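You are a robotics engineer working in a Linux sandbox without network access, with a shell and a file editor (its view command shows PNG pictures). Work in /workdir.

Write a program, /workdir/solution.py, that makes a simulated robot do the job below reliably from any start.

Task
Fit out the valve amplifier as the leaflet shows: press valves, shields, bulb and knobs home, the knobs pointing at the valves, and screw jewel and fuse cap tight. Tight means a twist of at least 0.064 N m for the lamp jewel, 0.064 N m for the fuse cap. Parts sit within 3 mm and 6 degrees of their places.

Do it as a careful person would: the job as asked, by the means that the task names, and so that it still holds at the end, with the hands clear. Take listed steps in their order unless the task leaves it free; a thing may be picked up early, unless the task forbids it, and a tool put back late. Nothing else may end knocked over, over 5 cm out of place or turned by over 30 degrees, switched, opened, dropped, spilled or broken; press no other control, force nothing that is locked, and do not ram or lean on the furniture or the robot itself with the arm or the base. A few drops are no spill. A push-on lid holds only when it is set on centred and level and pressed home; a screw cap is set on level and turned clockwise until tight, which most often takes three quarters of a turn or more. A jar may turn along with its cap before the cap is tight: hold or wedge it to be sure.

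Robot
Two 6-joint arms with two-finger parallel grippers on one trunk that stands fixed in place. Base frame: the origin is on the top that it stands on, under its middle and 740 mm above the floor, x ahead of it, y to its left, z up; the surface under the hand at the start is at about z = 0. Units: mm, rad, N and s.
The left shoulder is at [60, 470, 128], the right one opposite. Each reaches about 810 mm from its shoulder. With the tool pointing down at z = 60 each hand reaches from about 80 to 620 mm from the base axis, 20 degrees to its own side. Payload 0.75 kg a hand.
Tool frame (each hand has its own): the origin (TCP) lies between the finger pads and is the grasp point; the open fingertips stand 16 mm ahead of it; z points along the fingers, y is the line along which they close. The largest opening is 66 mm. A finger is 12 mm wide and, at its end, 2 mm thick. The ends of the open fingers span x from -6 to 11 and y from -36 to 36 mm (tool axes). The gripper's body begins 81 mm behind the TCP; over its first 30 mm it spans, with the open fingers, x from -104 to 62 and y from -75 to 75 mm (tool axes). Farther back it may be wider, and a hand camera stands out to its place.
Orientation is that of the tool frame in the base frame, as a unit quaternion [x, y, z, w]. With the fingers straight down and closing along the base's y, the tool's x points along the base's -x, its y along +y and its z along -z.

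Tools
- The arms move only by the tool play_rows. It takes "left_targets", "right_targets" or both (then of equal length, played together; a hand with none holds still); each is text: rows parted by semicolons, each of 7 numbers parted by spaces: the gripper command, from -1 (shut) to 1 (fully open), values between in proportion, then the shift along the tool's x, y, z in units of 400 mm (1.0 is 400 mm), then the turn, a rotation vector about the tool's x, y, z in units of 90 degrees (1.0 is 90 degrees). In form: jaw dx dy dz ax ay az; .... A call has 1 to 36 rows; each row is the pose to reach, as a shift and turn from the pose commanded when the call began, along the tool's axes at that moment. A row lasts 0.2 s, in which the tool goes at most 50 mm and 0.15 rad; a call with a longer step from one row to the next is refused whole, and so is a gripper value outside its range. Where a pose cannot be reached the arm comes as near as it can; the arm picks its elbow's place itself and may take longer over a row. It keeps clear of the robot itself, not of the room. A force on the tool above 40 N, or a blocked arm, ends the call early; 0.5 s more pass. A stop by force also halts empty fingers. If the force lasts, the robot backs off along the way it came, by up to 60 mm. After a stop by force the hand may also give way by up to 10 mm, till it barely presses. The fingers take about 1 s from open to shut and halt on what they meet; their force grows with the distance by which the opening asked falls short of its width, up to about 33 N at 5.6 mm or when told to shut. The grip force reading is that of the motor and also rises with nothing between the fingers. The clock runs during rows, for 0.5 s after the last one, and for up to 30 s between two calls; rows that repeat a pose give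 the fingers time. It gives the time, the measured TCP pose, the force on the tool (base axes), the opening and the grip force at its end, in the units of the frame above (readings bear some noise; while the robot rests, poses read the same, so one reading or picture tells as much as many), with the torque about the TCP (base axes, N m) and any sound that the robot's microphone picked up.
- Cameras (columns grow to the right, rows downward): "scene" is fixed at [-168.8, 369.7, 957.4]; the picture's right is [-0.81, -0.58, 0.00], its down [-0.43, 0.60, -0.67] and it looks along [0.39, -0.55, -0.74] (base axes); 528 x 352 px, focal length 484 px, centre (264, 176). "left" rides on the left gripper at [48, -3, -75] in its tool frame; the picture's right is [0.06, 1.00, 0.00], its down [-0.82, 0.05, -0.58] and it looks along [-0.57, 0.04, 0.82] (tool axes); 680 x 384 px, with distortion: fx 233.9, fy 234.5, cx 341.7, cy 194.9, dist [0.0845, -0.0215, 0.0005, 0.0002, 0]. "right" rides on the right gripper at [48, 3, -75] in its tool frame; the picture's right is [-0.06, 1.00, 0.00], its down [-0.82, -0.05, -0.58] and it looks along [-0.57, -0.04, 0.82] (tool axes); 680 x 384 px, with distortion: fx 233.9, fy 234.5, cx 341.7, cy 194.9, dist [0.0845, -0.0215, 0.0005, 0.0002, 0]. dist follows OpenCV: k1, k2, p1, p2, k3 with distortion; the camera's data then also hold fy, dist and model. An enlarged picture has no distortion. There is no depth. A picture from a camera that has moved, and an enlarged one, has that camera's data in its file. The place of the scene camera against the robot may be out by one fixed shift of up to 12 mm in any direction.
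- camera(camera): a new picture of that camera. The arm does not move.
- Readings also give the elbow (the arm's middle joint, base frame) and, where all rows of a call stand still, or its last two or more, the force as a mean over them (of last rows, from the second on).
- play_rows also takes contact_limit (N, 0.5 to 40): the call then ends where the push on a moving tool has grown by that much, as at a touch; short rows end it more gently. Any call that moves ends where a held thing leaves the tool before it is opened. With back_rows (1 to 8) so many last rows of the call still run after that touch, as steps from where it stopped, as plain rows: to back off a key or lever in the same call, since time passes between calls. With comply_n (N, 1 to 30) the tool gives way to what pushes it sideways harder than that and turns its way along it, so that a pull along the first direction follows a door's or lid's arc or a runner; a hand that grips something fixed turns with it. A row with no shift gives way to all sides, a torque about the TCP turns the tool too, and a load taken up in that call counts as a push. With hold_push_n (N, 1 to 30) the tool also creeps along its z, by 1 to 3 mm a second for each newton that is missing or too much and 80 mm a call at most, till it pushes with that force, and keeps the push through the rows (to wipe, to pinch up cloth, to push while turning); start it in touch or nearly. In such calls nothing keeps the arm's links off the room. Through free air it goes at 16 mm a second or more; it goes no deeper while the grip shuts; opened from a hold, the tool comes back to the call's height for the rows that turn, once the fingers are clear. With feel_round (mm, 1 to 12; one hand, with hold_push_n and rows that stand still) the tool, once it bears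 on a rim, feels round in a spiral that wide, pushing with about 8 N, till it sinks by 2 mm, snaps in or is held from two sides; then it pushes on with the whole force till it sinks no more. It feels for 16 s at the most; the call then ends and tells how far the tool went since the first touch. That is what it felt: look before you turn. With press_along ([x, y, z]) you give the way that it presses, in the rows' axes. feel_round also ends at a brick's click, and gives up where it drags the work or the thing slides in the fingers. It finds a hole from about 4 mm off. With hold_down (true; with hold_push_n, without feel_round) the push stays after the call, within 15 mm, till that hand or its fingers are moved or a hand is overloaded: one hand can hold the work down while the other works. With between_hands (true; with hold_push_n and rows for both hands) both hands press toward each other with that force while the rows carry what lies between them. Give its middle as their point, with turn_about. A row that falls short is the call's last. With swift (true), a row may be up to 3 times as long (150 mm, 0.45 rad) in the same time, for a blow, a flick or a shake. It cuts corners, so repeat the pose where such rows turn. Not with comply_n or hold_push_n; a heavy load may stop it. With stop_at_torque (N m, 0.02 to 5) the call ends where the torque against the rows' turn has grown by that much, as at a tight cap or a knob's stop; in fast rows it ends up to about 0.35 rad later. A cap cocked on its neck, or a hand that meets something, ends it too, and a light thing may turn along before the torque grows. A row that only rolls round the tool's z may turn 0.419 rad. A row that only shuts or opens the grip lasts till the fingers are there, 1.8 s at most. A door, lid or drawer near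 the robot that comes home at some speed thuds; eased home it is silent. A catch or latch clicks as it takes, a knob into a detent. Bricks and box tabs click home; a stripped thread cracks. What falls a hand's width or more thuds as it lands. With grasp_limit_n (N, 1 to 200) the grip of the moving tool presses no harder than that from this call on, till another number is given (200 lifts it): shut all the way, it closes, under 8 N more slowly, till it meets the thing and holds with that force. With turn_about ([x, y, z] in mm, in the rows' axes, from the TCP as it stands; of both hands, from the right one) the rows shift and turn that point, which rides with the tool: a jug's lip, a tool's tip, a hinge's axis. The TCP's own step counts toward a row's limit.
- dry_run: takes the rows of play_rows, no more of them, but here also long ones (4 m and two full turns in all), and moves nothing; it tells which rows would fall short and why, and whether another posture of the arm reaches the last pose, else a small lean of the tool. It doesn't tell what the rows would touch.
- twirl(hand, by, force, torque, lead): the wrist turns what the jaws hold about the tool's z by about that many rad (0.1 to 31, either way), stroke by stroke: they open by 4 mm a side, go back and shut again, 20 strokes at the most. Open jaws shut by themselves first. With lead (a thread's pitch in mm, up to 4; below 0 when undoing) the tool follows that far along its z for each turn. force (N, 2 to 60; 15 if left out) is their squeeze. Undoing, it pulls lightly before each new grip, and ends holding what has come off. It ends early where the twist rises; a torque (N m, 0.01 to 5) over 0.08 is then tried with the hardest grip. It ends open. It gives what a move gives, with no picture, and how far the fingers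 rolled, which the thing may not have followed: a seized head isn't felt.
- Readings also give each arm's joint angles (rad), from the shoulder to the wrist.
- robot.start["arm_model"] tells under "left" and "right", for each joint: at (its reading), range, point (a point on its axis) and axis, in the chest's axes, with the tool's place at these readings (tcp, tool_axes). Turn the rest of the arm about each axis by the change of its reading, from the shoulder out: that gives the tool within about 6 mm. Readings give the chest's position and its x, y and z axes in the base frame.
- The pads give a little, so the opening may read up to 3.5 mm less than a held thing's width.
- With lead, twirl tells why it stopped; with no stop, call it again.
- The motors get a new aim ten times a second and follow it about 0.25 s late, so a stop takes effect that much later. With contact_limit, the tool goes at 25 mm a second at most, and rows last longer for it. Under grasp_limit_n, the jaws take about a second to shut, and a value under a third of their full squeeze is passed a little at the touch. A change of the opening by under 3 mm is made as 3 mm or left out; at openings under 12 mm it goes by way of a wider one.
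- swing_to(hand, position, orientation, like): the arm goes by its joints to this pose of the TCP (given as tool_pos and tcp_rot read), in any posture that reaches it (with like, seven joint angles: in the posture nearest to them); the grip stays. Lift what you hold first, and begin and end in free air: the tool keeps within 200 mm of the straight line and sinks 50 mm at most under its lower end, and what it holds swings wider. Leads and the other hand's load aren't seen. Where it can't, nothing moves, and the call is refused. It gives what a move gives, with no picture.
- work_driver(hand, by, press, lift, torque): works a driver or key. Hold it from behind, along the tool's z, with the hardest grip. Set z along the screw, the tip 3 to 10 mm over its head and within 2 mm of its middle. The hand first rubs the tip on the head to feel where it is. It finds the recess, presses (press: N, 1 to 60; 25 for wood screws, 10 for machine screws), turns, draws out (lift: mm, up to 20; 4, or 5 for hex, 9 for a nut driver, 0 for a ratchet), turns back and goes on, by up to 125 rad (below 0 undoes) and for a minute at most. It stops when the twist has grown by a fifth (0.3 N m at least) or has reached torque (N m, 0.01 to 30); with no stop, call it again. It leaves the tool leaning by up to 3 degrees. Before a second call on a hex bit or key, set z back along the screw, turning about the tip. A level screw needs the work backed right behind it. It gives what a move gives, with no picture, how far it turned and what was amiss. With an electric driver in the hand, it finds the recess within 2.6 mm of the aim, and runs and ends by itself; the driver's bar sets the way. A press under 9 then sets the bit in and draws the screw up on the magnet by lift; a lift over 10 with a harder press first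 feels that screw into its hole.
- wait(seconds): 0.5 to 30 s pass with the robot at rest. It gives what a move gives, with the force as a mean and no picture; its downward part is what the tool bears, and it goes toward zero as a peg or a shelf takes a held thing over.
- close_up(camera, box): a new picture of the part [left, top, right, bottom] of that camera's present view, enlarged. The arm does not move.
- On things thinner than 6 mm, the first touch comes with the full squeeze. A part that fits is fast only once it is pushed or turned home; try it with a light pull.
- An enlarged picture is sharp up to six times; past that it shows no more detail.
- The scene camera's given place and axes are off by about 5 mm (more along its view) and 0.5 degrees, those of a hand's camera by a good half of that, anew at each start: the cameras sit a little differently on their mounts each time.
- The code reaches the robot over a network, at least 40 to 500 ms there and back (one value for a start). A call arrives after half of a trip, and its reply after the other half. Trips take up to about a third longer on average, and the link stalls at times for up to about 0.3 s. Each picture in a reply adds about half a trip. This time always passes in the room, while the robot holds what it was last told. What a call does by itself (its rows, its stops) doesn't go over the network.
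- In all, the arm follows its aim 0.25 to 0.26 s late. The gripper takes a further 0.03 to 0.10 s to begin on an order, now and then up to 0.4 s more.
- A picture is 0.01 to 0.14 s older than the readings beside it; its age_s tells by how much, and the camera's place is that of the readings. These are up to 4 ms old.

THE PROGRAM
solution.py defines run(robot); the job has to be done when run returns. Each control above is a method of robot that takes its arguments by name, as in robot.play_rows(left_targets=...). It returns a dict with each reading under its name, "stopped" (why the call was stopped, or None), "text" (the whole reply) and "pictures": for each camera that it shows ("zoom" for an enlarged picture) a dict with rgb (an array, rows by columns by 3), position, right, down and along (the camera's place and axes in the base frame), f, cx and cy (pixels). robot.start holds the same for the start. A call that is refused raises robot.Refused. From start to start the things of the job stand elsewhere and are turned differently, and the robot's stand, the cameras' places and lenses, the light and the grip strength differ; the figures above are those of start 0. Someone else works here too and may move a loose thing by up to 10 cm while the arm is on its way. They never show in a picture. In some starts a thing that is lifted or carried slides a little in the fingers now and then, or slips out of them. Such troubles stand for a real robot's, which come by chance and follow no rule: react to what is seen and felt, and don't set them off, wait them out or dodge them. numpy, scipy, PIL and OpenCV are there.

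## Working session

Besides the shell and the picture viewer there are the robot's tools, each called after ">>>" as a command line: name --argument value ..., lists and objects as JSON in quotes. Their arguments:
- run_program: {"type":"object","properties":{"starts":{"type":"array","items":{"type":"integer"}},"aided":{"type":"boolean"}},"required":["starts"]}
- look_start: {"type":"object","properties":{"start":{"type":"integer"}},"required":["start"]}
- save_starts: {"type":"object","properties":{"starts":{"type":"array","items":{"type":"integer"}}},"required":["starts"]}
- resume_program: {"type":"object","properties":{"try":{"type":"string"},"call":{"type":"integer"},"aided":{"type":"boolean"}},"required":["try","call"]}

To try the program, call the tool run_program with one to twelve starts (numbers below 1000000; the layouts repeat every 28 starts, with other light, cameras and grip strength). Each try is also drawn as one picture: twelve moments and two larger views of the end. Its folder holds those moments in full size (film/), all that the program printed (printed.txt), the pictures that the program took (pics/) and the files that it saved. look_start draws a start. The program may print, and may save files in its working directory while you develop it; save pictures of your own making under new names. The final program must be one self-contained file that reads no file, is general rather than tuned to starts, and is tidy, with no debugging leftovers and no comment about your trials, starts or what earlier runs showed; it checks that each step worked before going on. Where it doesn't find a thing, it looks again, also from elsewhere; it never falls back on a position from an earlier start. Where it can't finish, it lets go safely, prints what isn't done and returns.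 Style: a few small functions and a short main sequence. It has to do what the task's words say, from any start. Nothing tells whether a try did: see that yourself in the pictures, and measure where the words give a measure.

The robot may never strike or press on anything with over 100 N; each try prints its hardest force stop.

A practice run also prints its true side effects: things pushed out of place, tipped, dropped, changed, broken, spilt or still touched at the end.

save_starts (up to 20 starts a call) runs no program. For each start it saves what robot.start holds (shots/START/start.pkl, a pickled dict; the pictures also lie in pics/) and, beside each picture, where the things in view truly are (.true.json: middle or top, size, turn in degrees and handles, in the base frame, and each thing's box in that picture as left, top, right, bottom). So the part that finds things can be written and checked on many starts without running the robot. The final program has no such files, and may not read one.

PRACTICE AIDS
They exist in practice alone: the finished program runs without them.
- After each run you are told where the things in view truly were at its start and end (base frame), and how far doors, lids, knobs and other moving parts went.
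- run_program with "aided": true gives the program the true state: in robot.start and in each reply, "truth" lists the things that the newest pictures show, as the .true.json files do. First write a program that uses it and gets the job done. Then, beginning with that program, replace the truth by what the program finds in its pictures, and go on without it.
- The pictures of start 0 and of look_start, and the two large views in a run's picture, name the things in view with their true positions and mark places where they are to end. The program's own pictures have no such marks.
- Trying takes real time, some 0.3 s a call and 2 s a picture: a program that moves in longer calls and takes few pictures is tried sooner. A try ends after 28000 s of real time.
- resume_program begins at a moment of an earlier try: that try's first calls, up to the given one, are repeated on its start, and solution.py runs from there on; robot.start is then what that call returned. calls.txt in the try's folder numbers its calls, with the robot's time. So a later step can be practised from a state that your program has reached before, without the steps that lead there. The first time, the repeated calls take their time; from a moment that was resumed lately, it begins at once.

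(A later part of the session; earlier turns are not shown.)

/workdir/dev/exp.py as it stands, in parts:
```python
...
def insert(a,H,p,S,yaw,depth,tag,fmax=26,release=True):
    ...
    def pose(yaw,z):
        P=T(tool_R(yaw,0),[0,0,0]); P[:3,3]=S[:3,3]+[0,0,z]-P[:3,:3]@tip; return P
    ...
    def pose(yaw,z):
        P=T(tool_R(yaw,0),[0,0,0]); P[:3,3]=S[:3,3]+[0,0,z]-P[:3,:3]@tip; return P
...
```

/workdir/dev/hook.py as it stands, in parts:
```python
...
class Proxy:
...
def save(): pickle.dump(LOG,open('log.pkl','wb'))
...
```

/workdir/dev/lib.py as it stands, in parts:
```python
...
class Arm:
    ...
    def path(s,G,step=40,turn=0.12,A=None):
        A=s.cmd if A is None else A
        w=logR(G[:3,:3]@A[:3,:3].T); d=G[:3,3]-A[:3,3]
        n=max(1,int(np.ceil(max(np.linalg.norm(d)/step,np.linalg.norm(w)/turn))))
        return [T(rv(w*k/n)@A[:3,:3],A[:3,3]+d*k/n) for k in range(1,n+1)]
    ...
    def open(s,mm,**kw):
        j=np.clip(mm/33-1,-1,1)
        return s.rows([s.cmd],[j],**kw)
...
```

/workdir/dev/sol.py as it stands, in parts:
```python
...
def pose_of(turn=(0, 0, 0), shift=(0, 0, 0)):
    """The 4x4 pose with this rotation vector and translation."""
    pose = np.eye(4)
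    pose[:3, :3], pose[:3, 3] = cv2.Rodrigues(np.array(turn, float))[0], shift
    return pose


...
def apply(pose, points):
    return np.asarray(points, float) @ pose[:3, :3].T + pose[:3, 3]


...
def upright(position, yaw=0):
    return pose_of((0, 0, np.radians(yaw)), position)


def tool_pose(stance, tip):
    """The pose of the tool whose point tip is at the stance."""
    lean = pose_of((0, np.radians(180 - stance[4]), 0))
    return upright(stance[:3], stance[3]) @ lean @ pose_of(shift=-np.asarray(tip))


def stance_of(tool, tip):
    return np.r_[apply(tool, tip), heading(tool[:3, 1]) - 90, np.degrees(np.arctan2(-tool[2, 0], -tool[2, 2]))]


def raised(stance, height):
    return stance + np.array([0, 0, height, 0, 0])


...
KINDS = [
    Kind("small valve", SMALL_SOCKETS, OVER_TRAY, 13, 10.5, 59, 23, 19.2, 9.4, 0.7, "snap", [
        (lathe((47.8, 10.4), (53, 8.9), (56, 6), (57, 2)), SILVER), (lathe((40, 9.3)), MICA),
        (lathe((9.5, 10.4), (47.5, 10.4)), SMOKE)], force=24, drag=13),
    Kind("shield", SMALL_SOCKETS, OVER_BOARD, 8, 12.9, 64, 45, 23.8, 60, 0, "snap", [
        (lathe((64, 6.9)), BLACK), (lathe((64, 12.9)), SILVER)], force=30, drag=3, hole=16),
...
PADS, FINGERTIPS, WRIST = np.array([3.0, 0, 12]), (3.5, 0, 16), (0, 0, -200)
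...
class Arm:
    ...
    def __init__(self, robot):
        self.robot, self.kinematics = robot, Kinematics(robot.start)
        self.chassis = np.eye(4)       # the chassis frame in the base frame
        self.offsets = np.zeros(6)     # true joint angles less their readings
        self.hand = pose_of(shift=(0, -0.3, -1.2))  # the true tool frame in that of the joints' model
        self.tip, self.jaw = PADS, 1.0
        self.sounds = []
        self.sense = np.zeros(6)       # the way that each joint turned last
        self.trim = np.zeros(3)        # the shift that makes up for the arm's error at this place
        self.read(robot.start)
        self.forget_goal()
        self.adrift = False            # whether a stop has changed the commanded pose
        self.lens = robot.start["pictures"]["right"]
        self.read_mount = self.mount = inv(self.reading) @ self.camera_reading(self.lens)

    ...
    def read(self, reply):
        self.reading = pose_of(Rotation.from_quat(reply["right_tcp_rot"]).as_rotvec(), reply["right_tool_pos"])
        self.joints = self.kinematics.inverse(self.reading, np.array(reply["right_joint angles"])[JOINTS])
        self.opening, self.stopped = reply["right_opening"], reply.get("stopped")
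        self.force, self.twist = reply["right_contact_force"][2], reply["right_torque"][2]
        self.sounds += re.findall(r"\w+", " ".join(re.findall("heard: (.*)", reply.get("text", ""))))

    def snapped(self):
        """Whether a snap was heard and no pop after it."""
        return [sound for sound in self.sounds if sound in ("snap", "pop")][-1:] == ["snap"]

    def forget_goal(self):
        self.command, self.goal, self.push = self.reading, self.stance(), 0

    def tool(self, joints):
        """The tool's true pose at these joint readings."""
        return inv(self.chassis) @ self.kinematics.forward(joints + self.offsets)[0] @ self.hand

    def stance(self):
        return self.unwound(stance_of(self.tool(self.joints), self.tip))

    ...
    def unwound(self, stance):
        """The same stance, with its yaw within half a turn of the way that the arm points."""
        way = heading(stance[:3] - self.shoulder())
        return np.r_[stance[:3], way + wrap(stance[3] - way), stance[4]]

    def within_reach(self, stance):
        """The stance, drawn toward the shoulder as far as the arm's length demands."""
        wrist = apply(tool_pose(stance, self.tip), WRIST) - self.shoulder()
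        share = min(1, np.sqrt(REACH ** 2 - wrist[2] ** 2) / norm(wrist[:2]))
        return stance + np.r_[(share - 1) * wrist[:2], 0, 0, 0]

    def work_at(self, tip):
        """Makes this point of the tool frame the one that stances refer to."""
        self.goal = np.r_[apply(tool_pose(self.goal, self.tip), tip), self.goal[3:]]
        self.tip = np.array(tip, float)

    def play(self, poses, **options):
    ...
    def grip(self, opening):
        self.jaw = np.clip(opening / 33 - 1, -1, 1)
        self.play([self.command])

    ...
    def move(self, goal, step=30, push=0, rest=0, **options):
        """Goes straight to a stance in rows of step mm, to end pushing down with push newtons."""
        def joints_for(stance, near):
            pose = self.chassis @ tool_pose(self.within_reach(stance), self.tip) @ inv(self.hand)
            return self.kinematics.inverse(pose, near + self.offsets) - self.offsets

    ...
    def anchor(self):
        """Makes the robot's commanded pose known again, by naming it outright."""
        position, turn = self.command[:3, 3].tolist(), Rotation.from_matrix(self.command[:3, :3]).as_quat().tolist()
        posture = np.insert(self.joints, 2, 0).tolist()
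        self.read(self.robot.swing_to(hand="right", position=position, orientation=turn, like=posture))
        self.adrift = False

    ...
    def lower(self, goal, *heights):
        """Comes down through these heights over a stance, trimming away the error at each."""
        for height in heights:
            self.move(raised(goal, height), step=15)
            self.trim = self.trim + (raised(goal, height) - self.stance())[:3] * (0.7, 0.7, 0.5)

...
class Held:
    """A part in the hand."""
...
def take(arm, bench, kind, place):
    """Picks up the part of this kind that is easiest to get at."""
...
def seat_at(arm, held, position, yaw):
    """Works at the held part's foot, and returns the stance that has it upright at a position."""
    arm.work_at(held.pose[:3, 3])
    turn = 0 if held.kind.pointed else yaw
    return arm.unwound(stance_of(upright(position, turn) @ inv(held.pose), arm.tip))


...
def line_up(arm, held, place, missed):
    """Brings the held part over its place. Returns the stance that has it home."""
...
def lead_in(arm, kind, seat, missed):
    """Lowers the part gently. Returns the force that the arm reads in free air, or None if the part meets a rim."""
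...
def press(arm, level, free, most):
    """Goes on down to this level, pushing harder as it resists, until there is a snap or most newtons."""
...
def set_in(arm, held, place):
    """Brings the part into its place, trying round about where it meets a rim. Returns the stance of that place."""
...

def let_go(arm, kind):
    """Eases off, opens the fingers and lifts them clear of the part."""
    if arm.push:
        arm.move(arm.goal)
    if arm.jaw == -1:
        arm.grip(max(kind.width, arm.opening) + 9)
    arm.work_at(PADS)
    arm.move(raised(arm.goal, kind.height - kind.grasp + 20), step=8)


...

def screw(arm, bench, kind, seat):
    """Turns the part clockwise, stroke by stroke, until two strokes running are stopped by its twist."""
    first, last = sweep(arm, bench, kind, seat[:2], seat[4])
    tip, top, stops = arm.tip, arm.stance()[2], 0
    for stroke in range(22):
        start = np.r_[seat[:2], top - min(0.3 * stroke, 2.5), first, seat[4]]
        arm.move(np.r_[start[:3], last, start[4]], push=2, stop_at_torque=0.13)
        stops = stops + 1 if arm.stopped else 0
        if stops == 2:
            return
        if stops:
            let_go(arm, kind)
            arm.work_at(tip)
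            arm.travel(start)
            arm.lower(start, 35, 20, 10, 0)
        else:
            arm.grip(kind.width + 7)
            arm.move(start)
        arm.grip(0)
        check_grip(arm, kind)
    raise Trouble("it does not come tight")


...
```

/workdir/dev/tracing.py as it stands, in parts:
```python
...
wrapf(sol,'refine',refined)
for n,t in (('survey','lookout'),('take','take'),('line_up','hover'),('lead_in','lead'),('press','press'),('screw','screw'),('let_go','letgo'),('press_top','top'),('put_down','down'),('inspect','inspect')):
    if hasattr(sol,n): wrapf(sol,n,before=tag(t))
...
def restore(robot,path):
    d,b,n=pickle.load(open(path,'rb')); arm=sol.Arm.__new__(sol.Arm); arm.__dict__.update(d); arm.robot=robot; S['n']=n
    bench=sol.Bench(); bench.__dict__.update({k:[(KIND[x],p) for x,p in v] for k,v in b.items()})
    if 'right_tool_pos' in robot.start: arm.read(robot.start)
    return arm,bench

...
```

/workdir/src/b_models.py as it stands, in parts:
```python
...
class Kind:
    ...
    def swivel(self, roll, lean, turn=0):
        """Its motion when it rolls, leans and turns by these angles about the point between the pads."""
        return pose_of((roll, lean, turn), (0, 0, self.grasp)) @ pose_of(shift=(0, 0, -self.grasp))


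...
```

```bash
cd /workdir; cat > solution.py <<'E'
import sys; sys.path.insert(0,'/workdir/dev')
import tracing as tr, numpy as np
from hook import Proxy,S,save,sol
def truth(arm,tag):
    r=arm.robot.r.camera(camera='scene'); print(tag,[(t['centre'],t['tilt']) for t in r['truth'] if 'rect' in t['name']],(arm.stance()-arm.goal).round(1),arm.robot.last['right_contact_force'])
def run(robot):
    robot=Proxy(robot)
    try:
        arm,bench=tr.restore(robot,'/workdir/runs/036_start2169/ck8.pkl')
        kind=sol.KINDS[3]; place=kind.places[0]
        held=sol.take(arm,bench,kind,place); arm.sounds=[]
        seat=sol.set_in(arm,held,place); truth(arm,'snapped')
        arm.move(arm.goal); truth(arm,'eased')
        arm.work_at((held.pose@kind.swivel(0,0)@[0,0,kind.grasp,1])[:3]); print(arm.goal,arm.stance())
        arm.move(np.r_[place,arm.goal[2:]],step=1); truth(arm,'centred'); print(arm.goal,arm.stance())
        g=arm.goal.copy()
        sol.let_go(arm,kind); truth(arm,'free')
        arm.lower(g,30,15,0); arm.grip(0); truth(arm,'regripped')
        for d in ((4,0),(-4,0),(0,4),(0,-4)):
            arm.move(g+(*d,0,0,0),step=1); truth(arm,d); arm.grip(kind.width+9); truth(arm,'open'); arm.grip(0)
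        sol.let_go(arm,kind)
    finally: save()
E
```

```text
(no output)
```

>>> resume_program --try "036_start2169" --call 325 --aided true

```text
start 2169: the program ran to its end; ended at 501 s after 67 calls; force stops 0; side effects: none; picture: runs/038_start2169/film.png
truly, at the start (base frame, mm): glass fuse middle [329.0, -455.0, 24.0], turned -88.0 degrees; small valve middle [261.0, 19.0, 43.0], turned -100.0 degrees; valve shield middle [221.0, -513.0, 40.0], turned -88.0 degrees; small valve middle [345.0, 4.0, 43.0], turned -100.0 degrees; valve shield middle [301.0, -510.0, 40.0], turned -88.0 degrees; small valve middle [429.0, -11.0, 43.0], turned -100.0 degrees; valve shield middle [381.0, -507.0, 40.0], turned -88.0 degrees; power valve middle [271.0, 72.0, 49.0], turned -100.0 degrees; power valve middle [355.0, 57.0, 49.0], turned -100.0 degrees; rectifier valve middle [438.0, 42.0, 57.0], turned -100.0 degrees; lamp jewel middle [269.0, -457.0, 20.0], turned -88.0 degrees; fuse cap middle [389.0, -453.0, 17.0], turned -88.0 degrees; pointer knob middle [279.0, -206.0, 8.0], turned -33.0 degrees; pointer knob middle [239.0, -134.0, 8.0], turned -143.0 degrees; pointer knob middle [220.0, -208.0, 8.0], turned -52.0 degrees; pointer knob middle [185.0, -264.0, 8.0], turned -1.0 degrees
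truly, at the end (base frame, mm): valve shield middle [378.0, -176.0, 83.0], turned -40.0 degrees; valve shield middle [378.0, -84.0, 83.0], turned -41.0 degrees; valve shield middle [378.0, -130.0, 83.0], turned -40.0 degrees; power valve middle [378.0, -228.0, 94.0], turned -130.0 degrees; power valve middle [378.0, -280.0, 94.0], turned -120.0 degrees; rectifier valve middle [377.0, -335.0, 103.0], turned -121.0 degrees; lamp jewel middle [269.0, -457.0, 20.0], turned -88.0 degrees; fuse cap middle [389.0, -453.0, 17.0], turned -88.0 degrees; pointer knob middle [279.0, -206.0, 8.0], turned -33.0 degrees; pointer knob middle [239.0, -134.0, 8.0], turned -143.0 degrees; pointer knob middle [220.0, -208.0, 8.0], turned -52.0 degrees; pointer knob middle [185.0, -264.0, 8.0], turned -1.0 degrees; pointer knob middle [170.0, -329.0, 8.0], turned -131.0 degrees; spares board middle [300.0, -483.0, 10.0], turned -88.0 degrees; ukulele leaflet middle [617.0, 440.0, 133.0], turned -90.0 degrees; amplifier leaflet middle [613.0, -222.0, 133.0], turned -88.0 degrees
snapped [([378.0, -334.0, 102.0], 0)] [-0.9 -0.5 -2.4  0.5  0. ] [-0.3, -1.2, 21.8]
eased [([378.0, -334.0, 102.0], 0)] [-0.9 -0.3 -2.4  0.4  0. ] [-1.6, -2.2, 4.3]
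[  -0.18 -123.69   63.35   30.     30.18] [  -1.06 -124.15   60.99   30.37   30.23]
centred [([378.0, -334.0, 102.0], 0)] [-1.  -0.2 -2.4  0.4 -0. ] [-3.0, -0.9, 1.0]
[   0.   -124.     63.35   30.     30.18] [  -0.98 -124.18   60.96   30.39   30.14]
free [([378.0, -334.0, 102.0], 0)] [ 1.2 -0.8  3.2 -0.2  0.8] [1.7, 0.3, -2.7]
regripped [([378.0, -334.0, 102.0], 0)] [ 0.6  0.2 -0.4  0.3  0.3] [-1.3, -0.8, 5.1]
(4, 0) [([380.0, -333.0, 103.0], 2)] [-1.8  1.1 -0.1  0.3  0.4] [-10.0, -3.5, 1.3]
open [([380.0, -333.0, 103.0], 2)] [-1.9  1.5 -0.1  0.5  0.5] [-0.4, 0.0, 1.1]
(-4, 0) [([376.0, -335.0, 103.0], 3)] [ 1.6 -0.7  0.2  0.1  0.9] [9.7, 1.7, -3.2]
open [([376.0, -335.0, 103.0], 3)] [ 1.6 -0.4  0.4  0.2  1.1] [-0.4, 1.0, 0.8]
(0, 4) [([378.0, -333.0, 103.0], 1)] [ 1.2 -2.8  0.2  0.1  0.7] [-6.5, -4.9, 0.1]
open [([379.0, -333.0, 103.0], 1)] [ 1.3 -2.4  0.2  0.2  0.6] [0.9, -0.1, 0.0]
(0, -4) [([377.0, -335.0, 103.0], 2)] [-0.8  3.5  0.6  0.4  0.8] [8.1, 4.0, -3.9]
open [([377.0, -335.0, 103.0], 2)] [-0.9  4.   0.8  0.6  0.8] [-0.4, 1.3, 0.5]
```

```bash
cd /workdir; python - <<'E'
def sub(f,a,b):
    s=open(f).read(); assert s.count(a)==1,(f,a,s.count(a)); open(f,'w').write(s.replace(a,b))
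sub('src/a_base.py','''def tool_pose(stance, tip):
    """The pose of the tool whose point tip is at the stance."""
    lean = pose_of((0, np.radians(180 - stance[4]), 0))
''','''def tool_pose(stance, tip, roll=0):
    """The pose of the tool whose point tip is at the stance, tilted sideways by roll radians."""
    lean = pose_of((roll, 0, 0)) @ pose_of((0, np.radians(180 - stance[4]), 0))
''')
sub('src/d_arm.py',"        self.tip, self.jaw = PADS, 1.0\n","        self.tip, self.roll, self.jaw = PADS, 0, 1.0\n")
sub('src/d_arm.py','''    def work_at(self, tip):
        """Makes this point of the tool frame the one that stances refer to."""
        self.goal = np.r_[apply(tool_pose(self.goal, self.tip), tip), self.goal[3:]]
        self.tip = np.array(tip, float)
''','''    def work_at(self, tip, roll=0):
        """Makes this point of the tool frame the one that stances refer to, and sets the hand's sideways tilt."""
        self.goal = np.r_[apply(tool_pose(self.goal, self.tip, self.roll), tip), self.goal[3:]]
        self.tip, self.roll = np.array(tip, float), roll
''')
sub('src/d_arm.py',"tool_pose(self.within_reach(stance), self.tip) @ inv(self.hand)","tool_pose(self.within_reach(stance), self.tip, self.roll) @ inv(self.hand)")
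sub('src/h_fit.py','''    arm.work_at(held.pose[:3, 3])
    turn = 0 if held.kind.pointed else yaw
    return arm.unwound(stance_of(upright(position, turn) @ inv(held.pose), arm.tip))
''','''    tool = upright(position, 0 if held.kind.pointed else yaw) @ inv(held.pose)
    arm.work_at(held.pose[:3, 3], np.arcsin(tool[2, 1]))
    return arm.unwound(stance_of(tool, arm.tip))
''')
sub('src/h_fit.py','''def let_go(arm, kind):''','''def straighten(arm, held, place):
    """Rocks a valve upright in its socket, by bringing the point between the pads over the socket's middle."""
    arm.move(arm.goal)
    arm.work_at(apply(held.pose, (0, 0, held.kind.grasp)), arm.roll)
    arm.lower(np.r_[place, arm.stance()[2], arm.goal[3:]], 0, 0, 0)


def let_go(arm, kind):''')
sub('src/h_fit.py','''        screw(arm, bench, kind, seat)
    let_go(arm, kind)
''','''        screw(arm, bench, kind, seat)
    if kind.bulged and arm.snapped():
        straighten(arm, held, place)
    let_go(arm, kind)
''')
E
python dev/build.py; awk 'length>120' dev/sol.py
sed -i 's/arm.__dict__.update(d); arm.robot=robot;/arm.roll=0; arm.__dict__.update(d); arm.robot=robot;/' dev/tracing.py
sed -i "s/('press_top','top'),/('press_top','top'),('straighten','straight'),/" dev/tracing.py
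cat > solution.py <<'E'
import sys; sys.path.insert(0,'/workdir/dev')
import tracing as tr, numpy as np
from hook import Proxy,S,save,sol
def truth(arm,tag):
    r=arm.robot.r.camera(camera='scene'); print(tag,[(t['centre'],t['tilt']) for t in r['truth'] if 'rect' in t['name']],(arm.stance()-arm.goal).round(1),arm.robot.last['right_contact_force'])
def run(robot):
    robot=Proxy(robot)
    try:
        arm,bench=tr.restore(robot,'/workdir/runs/036_start2169/ck8.pkl')
        kind=sol.KINDS[3]; place=kind.places[0]
        held=sol.take(arm,bench,kind,place); arm.sounds=[]
        seat=sol.line_up(arm,held,place,False)
        seat[:3]+=sol.apply(sol.upright((0,0,0),seat[3]),(0,-5,0))
        free=sol.lead_in(arm,kind,seat,False); sol.press(arm,seat[2],arm.force-12,30); truth(arm,'missed')
        arm.move(sol.raised(arm.goal,seat[2]+kind.depth+10-arm.goal[2]),step=5)
        seat=sol.set_in(arm,held,place); truth(arm,'snapped')
        sol.straighten(arm,held,place); truth(arm,'straightened')
        sol.let_go(arm,kind); truth(arm,'free')
    finally: save()
E
```

```text
1125 lines
```

>>> resume_program --try "036_start2169" --call 325 --aided true

```text
start 2169: the program ran to its end; ended at 494 s after 61 calls; force stops 0; side effects: none; picture: runs/039_start2169/film.png
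truly, at the start (base frame, mm): glass fuse middle [329.0, -455.0, 24.0], turned -88.0 degrees; small valve middle [261.0, 19.0, 43.0], turned -100.0 degrees; valve shield middle [221.0, -513.0, 40.0], turned -88.0 degrees; small valve middle [345.0, 4.0, 43.0], turned -100.0 degrees; valve shield middle [301.0, -510.0, 40.0], turned -88.0 degrees; small valve middle [429.0, -11.0, 43.0], turned -100.0 degrees; valve shield middle [381.0, -507.0, 40.0], turned -88.0 degrees; power valve middle [271.0, 72.0, 49.0], turned -100.0 degrees; power valve middle [355.0, 57.0, 49.0], turned -100.0 degrees; rectifier valve middle [438.0, 42.0, 57.0], turned -100.0 degrees; lamp jewel middle [269.0, -457.0, 20.0], turned -88.0 degrees; fuse cap middle [389.0, -453.0, 17.0], turned -88.0 degrees; pointer knob middle [279.0, -206.0, 8.0], turned -33.0 degrees; pointer knob middle [239.0, -134.0, 8.0], turned -143.0 degrees; pointer knob middle [220.0, -208.0, 8.0], turned -52.0 degrees; pointer knob middle [185.0, -264.0, 8.0], turned -1.0 degrees
truly, at the end (base frame, mm): valve shield middle [378.0, -176.0, 83.0], turned -40.0 degrees; valve shield middle [378.0, -84.0, 83.0], turned -41.0 degrees; valve shield middle [378.0, -130.0, 83.0], turned -40.0 degrees; power valve middle [378.0, -228.0, 94.0], turned -130.0 degrees; power valve middle [378.0, -280.0, 94.0], turned -120.0 degrees; rectifier valve middle [379.0, -334.0, 102.0], turned -120.0 degrees; lamp jewel middle [269.0, -457.0, 20.0], turned -88.0 degrees; fuse cap middle [389.0, -453.0, 17.0], turned -88.0 degrees; pointer knob middle [279.0, -206.0, 8.0], turned -33.0 degrees; pointer knob middle [239.0, -134.0, 8.0], turned -143.0 degrees; pointer knob middle [220.0, -208.0, 8.0], turned -52.0 degrees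; pointer knob middle [185.0, -264.0, 8.0], turned -1.0 degrees; pointer knob middle [170.0, -329.0, 8.0], turned -131.0 degrees; spares board middle [300.0, -483.0, 10.0], turned -88.0 degrees; amplifier leaflet middle [613.0, -222.0, 133.0], turned -88.0 degrees; ukulele leaflet middle [617.0, 440.0, 133.0], turned -90.0 degrees
missed [([384.0, -338.0, 113.0], 0)] [3.2 0.1 1.9 0.3 0.8] [0.0, -1.2, 35.6]
snapped [([379.0, -334.0, 102.0], 1)] [-0.4 -0.4 -2.2  0.7 -0.1] [-1.0, 0.2, 22.2]
straightened [([379.0, -334.0, 102.0], 1)] [-0.5 -0.1 -0.   0.6  0. ] [-5.4, -2.2, 5.6]
free [([379.0, -334.0, 102.0], 1)] [ 2.5 -0.4  2.3  0.2  0.7] [1.3, -0.1, -3.7]
```

```bash
cd /workdir; grep -v "  pic" runs/039_start2169/trace.txt | cut -c1-220 | tail -n +12 | head -80
```

```text
  took, opening 35.1 held [33.3  0.  62.9] grasp [ 61. 252.  14.  50.  30.] yaw 30 head -0
    340 hover z 130.8 yaw 50 err -12.3 -15.0 6.8 0.1 0.1 push 0 F [ 2  1 -3] T -0.01 o 35.1
    341 hover z 128.3 yaw 30 err 0.5 1.2 4.3 0.4 0.5 push 0 F [4 1 1] T -0.04 o 35.1
    342 hover z 54.5 yaw 30 err 1.2 1.3 4.1 0.4 0.1 push 0 F [0 0 2] T 0.05 o 35.1
    343 hover z 37.6 yaw 31 err -0.5 1.0 2.2 0.5 0.1 push 0 F [0 0 2] T 0.03 o 35.1
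  seat [ 0.   0.   0.  30.  30.2] tip [33.8 -0.3 61.7] opening 35.1 TRUE 0.3,-0.1,-1.3/0
    345 lead z 28.6 yaw 30 err -0.4 0.5 0.2 0.3 0.1 push 0 F [0 1 2] T 0.06 o 35.1
    346 lead z 24.3 yaw 30 err -0.1 0.9 0.9 0.3 -0.0 push 0 F [1 1 3] T 0.05 o 35.1
    347 lead z 18.4 yaw 30 err -0.1 -0.2 0.0 0.5 -0.0 push 0 F [0 0 2] T 0.05 o 35.1
    348 lead z 17.4 yaw 30 err 0.2 -0.2 0.5 0.5 -0.0 push 0 F [1 0 3] T 0.02 o 35.1
    349 lead z 15.0 yaw 31 err 0.7 -0.0 -0.4 0.5 0.1 push 0 F [0 0 2] T 0.04 o 35.1
    350 lead z 13.4 yaw 31 err 0.2 -0.3 -0.5 0.5 0.1 push 0 F [-1  1  2] T 0.06 o 35.1
    351 lead z 12.4 yaw 31 err 0.6 -0.2 0.0 0.5 0.1 push 0 F [0 0 2] T 0.06 o 35.1
    352 lead z 12.0 yaw 31 err 1.2 0.0 1.1 0.5 0.2 push 0 F [0 0 5] T 0.06 o 35.1
    353 lead z 11.9 yaw 30 err 2.9 0.3 1.9 0.3 0.8 push 6 F [ 0  0 11] T -0.01 o 35.1
    354 lead z 11.9 yaw 30 err 3.1 0.3 1.9 0.3 0.7 push 13 F [-3  0 18] T -0.02 o 35.1
  MISS
    355 press z 11.9 yaw 30 err 3.1 0.3 2.0 0.1 0.7 push 15 F [ 0  0 22] T -0.04 o 35.1
    356 press z 11.8 yaw 30 err 3.3 0.3 2.0 0.4 0.9 push 19 F [ 1  1 24] T 0.00 o 35.1
    357 press z 11.9 yaw 30 err 3.2 0.3 2.0 0.4 0.8 push 21 F [-2 -1 30] T 0.07 o 35.1
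    358 press z 11.8 yaw 30 err 3.2 0.1 1.9 0.3 0.8 push 27 F [ 0 -1 36] T 0.02 o 35.1
    359 press z 27.6 yaw 30 err 2.4 -0.6 2.2 -0.1 0.5 push 0 F [ 1  0 -3] T 0.02 o 35.1
    360 hover z 128.7 yaw 30 err 1.3 -0.2 4.7 -0.1 0.7 push 0 F [ 0  0 -3] T 0.01 o 35.1
    361 hover z 129.7 yaw 30 err 0.3 0.8 5.7 0.3 0.7 push 0 F [3 1 1] T 0.01 o 35.1
    362 hover z 54.1 yaw 30 err 0.6 1.4 3.7 0.0 -0.0 push 0 F [0 0 1] T 0.00 o 35.1
    363 hover z 37.3 yaw 31 err -0.3 1.3 1.9 0.5 0.0 push 0 F [1 0 2] T 0.03 o 35.1
  seat [ 0.   0.  -0.  30.  29.6] tip [33.4 -0.3 61.6] opening 35.1 TRUE 0.4,-0.3,-1.5/0
    365 lead z 29.6 yaw 31 err 0.6 0.9 1.2 0.5 0.6 push 0 F [-1  0  2] T 0.04 o 35.1
    366 lead z 24.2 yaw 31 err 0.1 0.6 0.8 0.6 0.6 push 0 F [0 0 2] T 0.02 o 35.1
    367 lead z 17.7 yaw 31 err -0.7 0.1 -0.7 0.6 0.6 push 0 F [-1  0  1] T 0.03 o 35.1
    368 lead z 16.5 yaw 31 err -0.0 0.1 -0.4 0.6 0.6 push 0 F [1 0 2] T 0.06 o 35.1
    369 lead z 15.1 yaw 30 err 0.5 0.0 -0.3 0.5 0.6 push 0 F [0 0 3] T 0.05 o 35.1
    370 lead z 13.7 yaw 30 err 0.8 0.0 -0.2 0.5 0.6 push 0 F [0 0 1] T 0.08 o 35.1
    371 lead z 12.1 yaw 31 err 0.6 0.1 -0.3 0.6 0.6 push 0 F [0 1 2] T 0.03 o 35.1
    372 lead z 11.6 yaw 31 err 0.6 0.5 0.7 0.5 0.7 push 0 F [-1  0  6] T 0.07 o 35.1
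    373 lead z 7.7 yaw 31 err -0.3 -0.1 -1.9 0.5 0.2 push 7 F [3 0 7] T 0.01 o 35.1
  led in
    374 press z 6.3 yaw 30 err 0.4 0.1 0.5 0.3 0.6 push 9 F [-2  0 14] T 0.05 o 35.1
    375 press z 5.5 yaw 30 err 0.5 0.1 1.2 0.3 0.6 push 15 F [-1  1 20] T 0.00 o 35.1
    376 heard: snap
    376 press z 1.3 yaw 31 err -0.4 -0.4 -2.2 0.7 -0.1 push 21 F [-1  0 22] T 0.00 o 35.1
    377 straight z 1.4 yaw 31 err -0.5 -0.1 -2.1 0.5 0.0 push 0 F [-3 -1  4] T 0.09 o 35.1
    378 straight z 61.4 yaw 31 err -0.5 -0.1 0.0 0.5 0.0 push 0 F [-2  0  6] T 0.09 o 35.1
    379 straight z 61.4 yaw 31 err -0.5 -0.1 0.0 0.5 0.0 push 0 F [-5 -2  7] T 0.06 o 35.1
    380 straight z 61.4 yaw 31 err -0.5 -0.1 -0.0 0.6 0.0 push 0 F [-5 -2  6] T 0.08 o 35.1
    382 letgo z 122.8 yaw 30 err 2.5 -0.4 2.3 0.2 0.7 push 0 F [ 1  0 -4] T -0.01 o 44.1
```

```bash
cd /workdir; sed -n '335,346p' runs/037_start2169/calls.txt | cut -c1-120; wc -l runs/037_start2169/calls.txt
cat > solution.py <<'E'
import sys; sys.path.insert(0,'/workdir/dev')
import tracing as tr, numpy as np
from hook import Proxy,S,save,sol
def truth(arm,tag):
    r=arm.robot.r.camera(camera='scene'); print(tag,[(t['centre'],t['tilt']) for t in r['truth'] if 'rect' in t['name']],(arm.stance()-arm.goal).round(1),arm.robot.last['right_contact_force'],np.degrees(arm.roll))
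def run(robot):
    robot=Proxy(robot)
    try:
        arm,bench=tr.restore(robot,'/workdir/runs/036_start2169/ck8.pkl')
        kind=sol.KINDS[3]; place=kind.places[0]; arm.jaw=-1; arm.forget_goal(); arm.adrift=True; arm.anchor()
        held=sol.Held(kind,sol.pose_of((0,np.radians(30.1-180),0),(33.2,0,63)),30,np.eye(4),np.array([61,252,14,50,30.])); arm.sounds=[]
        truth(arm,'held')
        seat=sol.set_in(arm,held,place); truth(arm,'snapped')
        sol.straighten(arm,held,place); truth(arm,'straightened')
        sol.let_go(arm,kind); truth(arm,'free')
    finally: save()
E
```

```text
335 442.6 s play_rows
336 443.6 s play_rows
337 445.1 s play_rows
338 446.4 s play_rows
339 447.6 s play_rows
340 449.6 s play_rows
341 453.1 s play_rows
342 454.7 s play_rows
343 455.6 s play_rows
344 455.6 s close_up
345 457.4 s play_rows
346 458.2 s play_rows
405 runs/037_start2169/calls.txt
```

>>> resume_program --try "036_start2169" --call 362 --aided true

```text
start 2169: the program ran to its end; ended at 496 s after 29 calls; force stops 0; side effects: none; picture: runs/040_start2169/film.png
truly, at the start (base frame, mm): glass fuse middle [329.0, -455.0, 24.0], turned -88.0 degrees; small valve middle [261.0, 19.0, 43.0], turned -100.0 degrees; valve shield middle [221.0, -513.0, 40.0], turned -88.0 degrees; small valve middle [345.0, 4.0, 43.0], turned -100.0 degrees; valve shield middle [301.0, -510.0, 40.0], turned -88.0 degrees; small valve middle [429.0, -11.0, 43.0], turned -100.0 degrees; valve shield middle [381.0, -507.0, 40.0], turned -88.0 degrees; power valve middle [271.0, 72.0, 49.0], turned -100.0 degrees; power valve middle [355.0, 57.0, 49.0], turned -100.0 degrees; rectifier valve middle [438.0, 42.0, 57.0], turned -100.0 degrees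; lamp jewel middle [269.0, -457.0, 20.0], turned -88.0 degrees; fuse cap middle [389.0, -453.0, 17.0], turned -88.0 degrees; pointer knob middle [279.0, -206.0, 8.0], turned -33.0 degrees; pointer knob middle [239.0, -134.0, 8.0], turned -143.0 degrees; pointer knob middle [220.0, -208.0, 8.0], turned -52.0 degrees; pointer knob middle [185.0, -264.0, 8.0], turned -1.0 degrees
truly, at the end (base frame, mm): valve shield middle [378.0, -176.0, 83.0], turned -40.0 degrees; valve shield middle [378.0, -84.0, 83.0], turned -41.0 degrees; valve shield middle [378.0, -130.0, 83.0], turned -40.0 degrees; power valve middle [378.0, -228.0, 94.0], turned -130.0 degrees; power valve middle [378.0, -280.0, 94.0], turned -120.0 degrees; rectifier valve middle [378.0, -334.0, 102.0], turned -121.0 degrees; lamp jewel middle [269.0, -457.0, 20.0], turned -88.0 degrees; fuse cap middle [389.0, -453.0, 17.0], turned -88.0 degrees; pointer knob middle [279.0, -206.0, 8.0], turned -33.0 degrees; pointer knob middle [239.0, -134.0, 8.0], turned -143.0 degrees; pointer knob middle [220.0, -208.0, 8.0], turned -52.0 degrees; pointer knob middle [185.0, -264.0, 8.0], turned -1.0 degrees; pointer knob middle [170.0, -329.0, 8.0], turned -131.0 degrees; spares board middle [300.0, -483.0, 10.0], turned -88.0 degrees; amplifier leaflet middle [613.0, -222.0, 133.0], turned -88.0 degrees; ukulele leaflet middle [617.0, 440.0, 133.0], turned -90.0 degrees
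held [([379.0, -334.0, 231.0], 7)] [-0.4 -0.2 -1.6 -0.  -0.3] [-0.5, 0.3, 1.6] 0.0
snapped [([378.0, -334.0, 102.0], 1)] [-1.  -0.4 -1.9  0.5 -0.3] [-0.7, -1.0, 24.7] 0.9718937375581423
straightened [([378.0, -333.0, 102.0], 1)] [-0.9  0.3  0.1  0.1 -0.2] [-3.2, -2.1, 7.7] 0.9718937375581423
free [([378.0, -334.0, 102.0], 1)] [ 2.8  0.3  1.3 -0.2  0.4] [0.6, 0.9, -2.4] 0.0
```

```bash
cd /workdir; grep -v "  pic" runs/040_start2169/trace.txt | cut -c1-220 | head -80
```

```text
    327 hover z 123.5 yaw 30 err -1.0 -2.0 -0.5 -0.1 -0.1 push 0 F [0 0 1] T -0.01 o 35.1
    328 hover z 49.9 yaw 30 err -0.5 -1.1 -0.5 0.2 -0.2 push 0 F [0 1 2] T -0.01 o 35.1
    329 hover z 35.2 yaw 30 err -0.3 -0.9 -0.2 -0.1 -0.2 push 0 F [0 0 2] T 0.00 o 35.1
  seat [-0.   0.   0.  29.8 23.4] tip [27.  -1.1 63.9] opening 35.1 TRUE 0.1,-0.4,-1.0/6
    331 lead z 29.5 yaw 30 err 1.0 0.7 1.1 -0.2 0.2 push 0 F [-2 -1 -2] T -0.04 o 35.1
    332 lead z 22.8 yaw 30 err -0.4 -0.2 -0.6 -0.3 0.1 push 0 F [ 1 -1  2] T 0.05 o 35.1
    333 lead z 18.0 yaw 30 err -0.4 -0.1 -0.4 -0.3 0.1 push 0 F [1 0 2] T 0.06 o 35.1
    334 lead z 16.6 yaw 30 err -0.2 0.2 -0.3 -0.3 0.1 push 0 F [-1  0  1] T 0.04 o 35.1
    335 lead z 15.0 yaw 30 err 0.2 0.3 -0.4 -0.3 0.1 push 0 F [0 0 2] T 0.04 o 35.1
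    336 lead z 13.2 yaw 30 err 0.0 0.2 -0.7 -0.3 0.0 push 0 F [1 0 2] T 0.02 o 35.1
    337 lead z 12.6 yaw 30 err 0.3 0.2 0.2 -0.3 0.1 push 0 F [-1 -1  2] T 0.06 o 35.1
    338 lead z 11.5 yaw 30 err 0.4 0.4 0.6 -0.3 0.2 push 0 F [ 0 -1  4] T 0.04 o 35.1
    339 lead z 11.1 yaw 30 err 1.5 1.0 1.7 -0.2 0.5 push 0 F [-1  0  7] T 0.03 o 35.1
    340 lead z 7.5 yaw 30 err 0.9 0.5 -1.6 0.1 0.1 push 7 F [1 1 7] T 0.01 o 35.1
  led in
    341 press z 5.9 yaw 30 err 1.2 0.8 0.4 0.0 0.3 push 9 F [ 0 -1 13] T -0.04 o 35.1
    342 press z 5.3 yaw 30 err 1.2 0.6 1.4 -0.0 0.3 push 14 F [-1 -1 18] T -0.01 o 35.1
    343 press z 4.9 yaw 30 err 1.2 0.7 1.6 0.5 0.3 push 18 F [ 1  0 22] T 0.01 o 35.1
    344 heard: snap
    344 press z 1.0 yaw 30 err -1.0 -0.4 -1.9 0.5 -0.3 push 23 F [-1 -1 25] T 0.12 o 35.1
    345 straight z 0.9 yaw 30 err -1.1 -0.2 -1.9 0.2 -0.3 push 0 F [ 0 -2  6] T 0.10 o 35.1
    346 straight z 61.0 yaw 30 err -1.0 0.2 0.1 0.2 -0.3 push 0 F [-2 -2  7] T 0.15 o 35.1
    347 straight z 61.0 yaw 30 err -0.9 0.3 0.1 0.1 -0.2 push 0 F [-4 -2  7] T 0.09 o 35.1
    348 straight z 61.0 yaw 30 err -0.9 0.3 0.1 0.1 -0.2 push 0 F [-3 -2  8] T 0.14 o 35.1
    350 letgo z 120.4 yaw 30 err 2.8 0.3 1.3 -0.2 0.4 push 0 F [ 1  1 -2] T -0.06 o 45.1
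```

```bash
cd /workdir; python - <<'E'
import sys; sys.path.insert(0,'dev')
from hook import *
k=sol.KINDS[3]
P=sol.pose_of((0,np.radians(30-180),0),(33,0,63))@k.swivel(np.radians(6),np.radians(4))
tool=sol.upright((0,-124,0),30)@np.linalg.inv(P); roll=np.arcsin(tool[2,1]); st=sol.stance_of(tool,P[:3,3])
print(st,np.degrees(roll)); print(sol.tool_pose(st,P[:3,3],roll)@P)
E
cat > solution.py <<'E'
import sys; sys.path.insert(0,'/workdir/dev')
import tracing as tr, numpy as np
from hook import Proxy,S,save,sol
def truth(arm,tag):
    r=arm.robot.r.camera(camera='scene'); print(tag,[(t['centre'],t['tilt']) for t in r['truth'] if 'rect' in t['name']],(arm.stance()-arm.goal).round(1),arm.robot.last['right_contact_force'],np.degrees(arm.roll))
def run(robot):
    robot=Proxy(robot)
    try:
        arm,bench=tr.restore(robot,'/workdir/runs/036_start2169/ck8.pkl')
        kind=sol.KINDS[3]; place=kind.places[0]
        arm.roll=np.radians(7)
        held=sol.take(arm,bench,kind,place); arm.sounds=[]; truth(arm,'held')
        seat=sol.set_in(arm,held,place); truth(arm,'snapped')
        sol.straighten(arm,held,place); truth(arm,'straightened')
        sol.let_go(arm,kind); truth(arm,'free')
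    finally: save()
E
```

```text
[   0.   -124.      0.     29.79   34.01] -5.995105861906173
[[   0.87   -0.5    -0.      0.  ]
 [   0.5     0.87   -0.   -124.  ]
 [   0.      0.      1.      0.  ]
 [   0.      0.      0.      1.  ]]
```

>>> resume_program --try "036_start2169" --call 325 --aided true

```text
start 2169: the program ran to its end; ended at 473 s after 41 calls; force stops 0; side effects: none; picture: runs/041_start2169/film.png
truly, at the start (base frame, mm): glass fuse middle [329.0, -455.0, 24.0], turned -88.0 degrees; small valve middle [261.0, 19.0, 43.0], turned -100.0 degrees; valve shield middle [221.0, -513.0, 40.0], turned -88.0 degrees; small valve middle [345.0, 4.0, 43.0], turned -100.0 degrees; valve shield middle [301.0, -510.0, 40.0], turned -88.0 degrees; small valve middle [429.0, -11.0, 43.0], turned -100.0 degrees; valve shield middle [381.0, -507.0, 40.0], turned -88.0 degrees; power valve middle [271.0, 72.0, 49.0], turned -100.0 degrees; power valve middle [355.0, 57.0, 49.0], turned -100.0 degrees; rectifier valve middle [438.0, 42.0, 57.0], turned -100.0 degrees; lamp jewel middle [269.0, -457.0, 20.0], turned -88.0 degrees; fuse cap middle [389.0, -453.0, 17.0], turned -88.0 degrees; pointer knob middle [279.0, -206.0, 8.0], turned -33.0 degrees; pointer knob middle [239.0, -134.0, 8.0], turned -143.0 degrees; pointer knob middle [220.0, -208.0, 8.0], turned -52.0 degrees; pointer knob middle [185.0, -264.0, 8.0], turned -1.0 degrees
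truly, at the end (base frame, mm): valve shield middle [378.0, -176.0, 83.0], turned -40.0 degrees; valve shield middle [378.0, -84.0, 83.0], turned -41.0 degrees; valve shield middle [378.0, -130.0, 83.0], turned -40.0 degrees; power valve middle [378.0, -228.0, 94.0], turned -130.0 degrees; power valve middle [378.0, -280.0, 94.0], turned -120.0 degrees; rectifier valve middle [378.0, -334.0, 102.0], turned -120.0 degrees; lamp jewel middle [269.0, -457.0, 20.0], turned -88.0 degrees; fuse cap middle [389.0, -453.0, 17.0], turned -88.0 degrees; pointer knob middle [279.0, -206.0, 8.0], turned -33.0 degrees; pointer knob middle [239.0, -134.0, 8.0], turned -143.0 degrees; pointer knob middle [220.0, -208.0, 8.0], turned -52.0 degrees; pointer knob middle [185.0, -264.0, 8.0], turned -1.0 degrees; pointer knob middle [170.0, -329.0, 8.0], turned -131.0 degrees; spares board middle [300.0, -483.0, 10.0], turned -88.0 degrees; amplifier leaflet middle [613.0, -222.0, 133.0], turned -88.0 degrees; ukulele leaflet middle [617.0, 440.0, 133.0], turned -90.0 degrees
held [([438.0, 42.0, 102.0], 1)] [-1.1  0.5  8.   0.5  0.9] [1.3, 1.1, -3.4] 7.0
snapped [([378.0, -334.0, 102.0], 0)] [-0.6 -0.7 -1.9  0.7 -0. ] [-1.2, -0.3, 24.7] 6.887039203273992
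straightened [([378.0, -334.0, 102.0], 0)] [-0.7 -0.5  0.   0.6  0. ] [-4.2, -1.2, 5.9] 6.887039203273992
free [([378.0, -334.0, 102.0], 0)] [ 2.7 -0.3  2.  -0.1  0.8] [1.5, 0.8, -2.9] 0.0
```

```bash
cd /workdir; grep -v "  pic" runs/041_start2169/trace.txt | cut -c1-220 | head -80
```

```text
    326 take z 133.1 yaw 40 err 1.9 -0.1 9.1 0.1 1.2 push 0 F [-1  0 -2] T -0.02 o 36.4
    327 take z 131.4 yaw 53 err 0.2 2.1 7.4 0.2 0.2 push 0 F [-4 -4 -2] T -0.04 o 36.4
    330 take z 129.6 yaw 50 err 1.7 1.8 5.6 0.3 0.2 push 0 F [-6 -8 -3] T -0.02 o 48.4
    331 take z 88.6 yaw 50 err 0.5 1.2 11.1 0.4 0.8 push 0 F [5 5 1] T -0.01 o 48.4
    332 take z 65.2 yaw 50 err 0.4 1.0 -0.3 0.0 -0.0 push 0 F [0 1 1] T 0.01 o 48.4
    334 take z 58.3 yaw 50 err 0.4 -0.1 -2.2 0.0 -0.2 push 0 F [2 1 2] T 0.04 o 48.4
    335 take z 31.3 yaw 50 err -0.5 0.2 -0.2 0.2 -0.1 push 0 F [-1  0  1] T 0.03 o 48.4
    336 take z 13.6 yaw 50 err -0.4 0.8 -0.9 0.4 -0.1 push 0 F [0 1 2] T 0.01 o 48.4
    grip 0 err [ 0.1  1.4 -2. ] o 34.8
    338 take z 32.7 yaw 50 err -0.5 1.5 8.2 0.5 1.0 push 0 F [ 0  1 -3] T -0.04 o 34.8
    339 take z 57.5 yaw 50 err -1.1 0.5 8.0 0.5 0.9 push 0 F [ 1  1 -3] T -0.03 o 34.8
  took, opening 34.8 held [33.  0. 61.] grasp [ 61. 253.  14.  50.  30.] yaw 30 head -0
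    340 hover z 135.4 yaw 50 err -13.1 -13.6 11.4 0.4 0.9 push 0 F [ 7 10  4] T -0.03 o 34.8
    341 hover z 128.0 yaw 31 err 0.1 1.6 4.0 0.5 0.4 push 0 F [4 2 1] T -0.06 o 34.8
    342 hover z 54.0 yaw 31 err 0.7 3.1 3.6 0.6 0.3 push 0 F [0 0 2] T 0.06 o 34.8
    343 hover z 37.7 yaw 30 err 0.6 0.3 2.3 0.3 0.2 push 0 F [0 0 2] T 0.01 o 34.8
  seat [-0.  0. -0. 30. 30.] tip [33.3 -7.6 59.9] opening 34.8 TRUE 0.3,0.6,-1.3/7
    345 lead z 29.3 yaw 30 err 1.7 -0.9 0.9 0.4 0.6 push 0 F [1 0 1] T -0.06 o 34.8
    346 lead z 23.3 yaw 31 err -1.0 1.3 -0.1 0.6 0.4 push 0 F [1 0 2] T 0.08 o 34.8
    347 lead z 18.9 yaw 30 err -1.1 0.4 0.5 0.5 0.4 push 0 F [0 0 1] T 0.05 o 34.8
    348 lead z 17.6 yaw 30 err -0.3 0.6 0.7 0.3 0.4 push 0 F [1 0 2] T 0.07 o 34.8
    349 lead z 15.7 yaw 30 err -0.1 0.7 0.3 0.4 0.4 push 0 F [1 0 1] T 0.07 o 34.8
    350 lead z 13.6 yaw 30 err -0.0 0.8 -0.3 0.4 0.4 push 0 F [1 0 1] T 0.04 o 34.8
    351 lead z 12.5 yaw 30 err -0.3 -0.2 0.1 0.4 0.3 push 0 F [-2 -1  4] T 0.08 o 34.8
    352 lead z 12.1 yaw 30 err -0.0 -0.1 1.2 0.3 0.5 push 0 F [-3 -2  6] T 0.08 o 34.8
    353 lead z 8.0 yaw 31 err -0.2 0.1 -2.2 0.6 0.1 push 7 F [0 1 7] T 0.04 o 34.8
  led in
    354 press z 6.2 yaw 30 err -0.2 -0.1 0.2 0.3 0.3 push 9 F [-1 -1 13] T 0.06 o 34.8
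    355 press z 5.1 yaw 30 err 0.2 -0.0 0.9 0.4 0.5 push 14 F [-1  0 21] T 0.07 o 34.8
    356 heard: snap
    356 press z 1.2 yaw 31 err -0.6 -0.7 -1.9 0.7 -0.0 push 22 F [-1  0 25] T 0.10 o 34.9
    357 straight z 1.2 yaw 31 err -0.7 -0.5 -1.9 0.7 0.0 push 0 F [ 0 -1  3] T 0.18 o 34.9
    358 straight z 61.2 yaw 31 err -0.8 -0.5 0.0 0.6 0.0 push 0 F [-2 -2  5] T 0.16 o 34.9
    359 straight z 61.2 yaw 31 err -0.7 -0.5 0.0 0.6 0.0 push 0 F [-5 -2  6] T 0.10 o 34.9
    360 straight z 61.2 yaw 31 err -0.7 -0.5 0.0 0.6 0.0 push 0 F [-4 -1  6] T 0.10 o 34.9
    362 letgo z 121.3 yaw 30 err 2.7 -0.3 2.0 -0.1 0.8 push 0 F [ 2  1 -3] T -0.02 o 44.9
```

```bash
cd /workdir; cp dev/sol.py solution.py; cp solution.py old/solution_042.py; python -c "import ast;ast.parse(open('solution.py').read())"; wc -l solution.py; ls view | head -50
```

```text
1125 solution.py
a.png
b.png
c.png
d.png
e.png
f0.png
f1.png
f2.png
m_right_0.png
m_right_1.png
m_scene_0.png
m_scene_1.png
o16.png
o18.png
o29.png
o8.png
```

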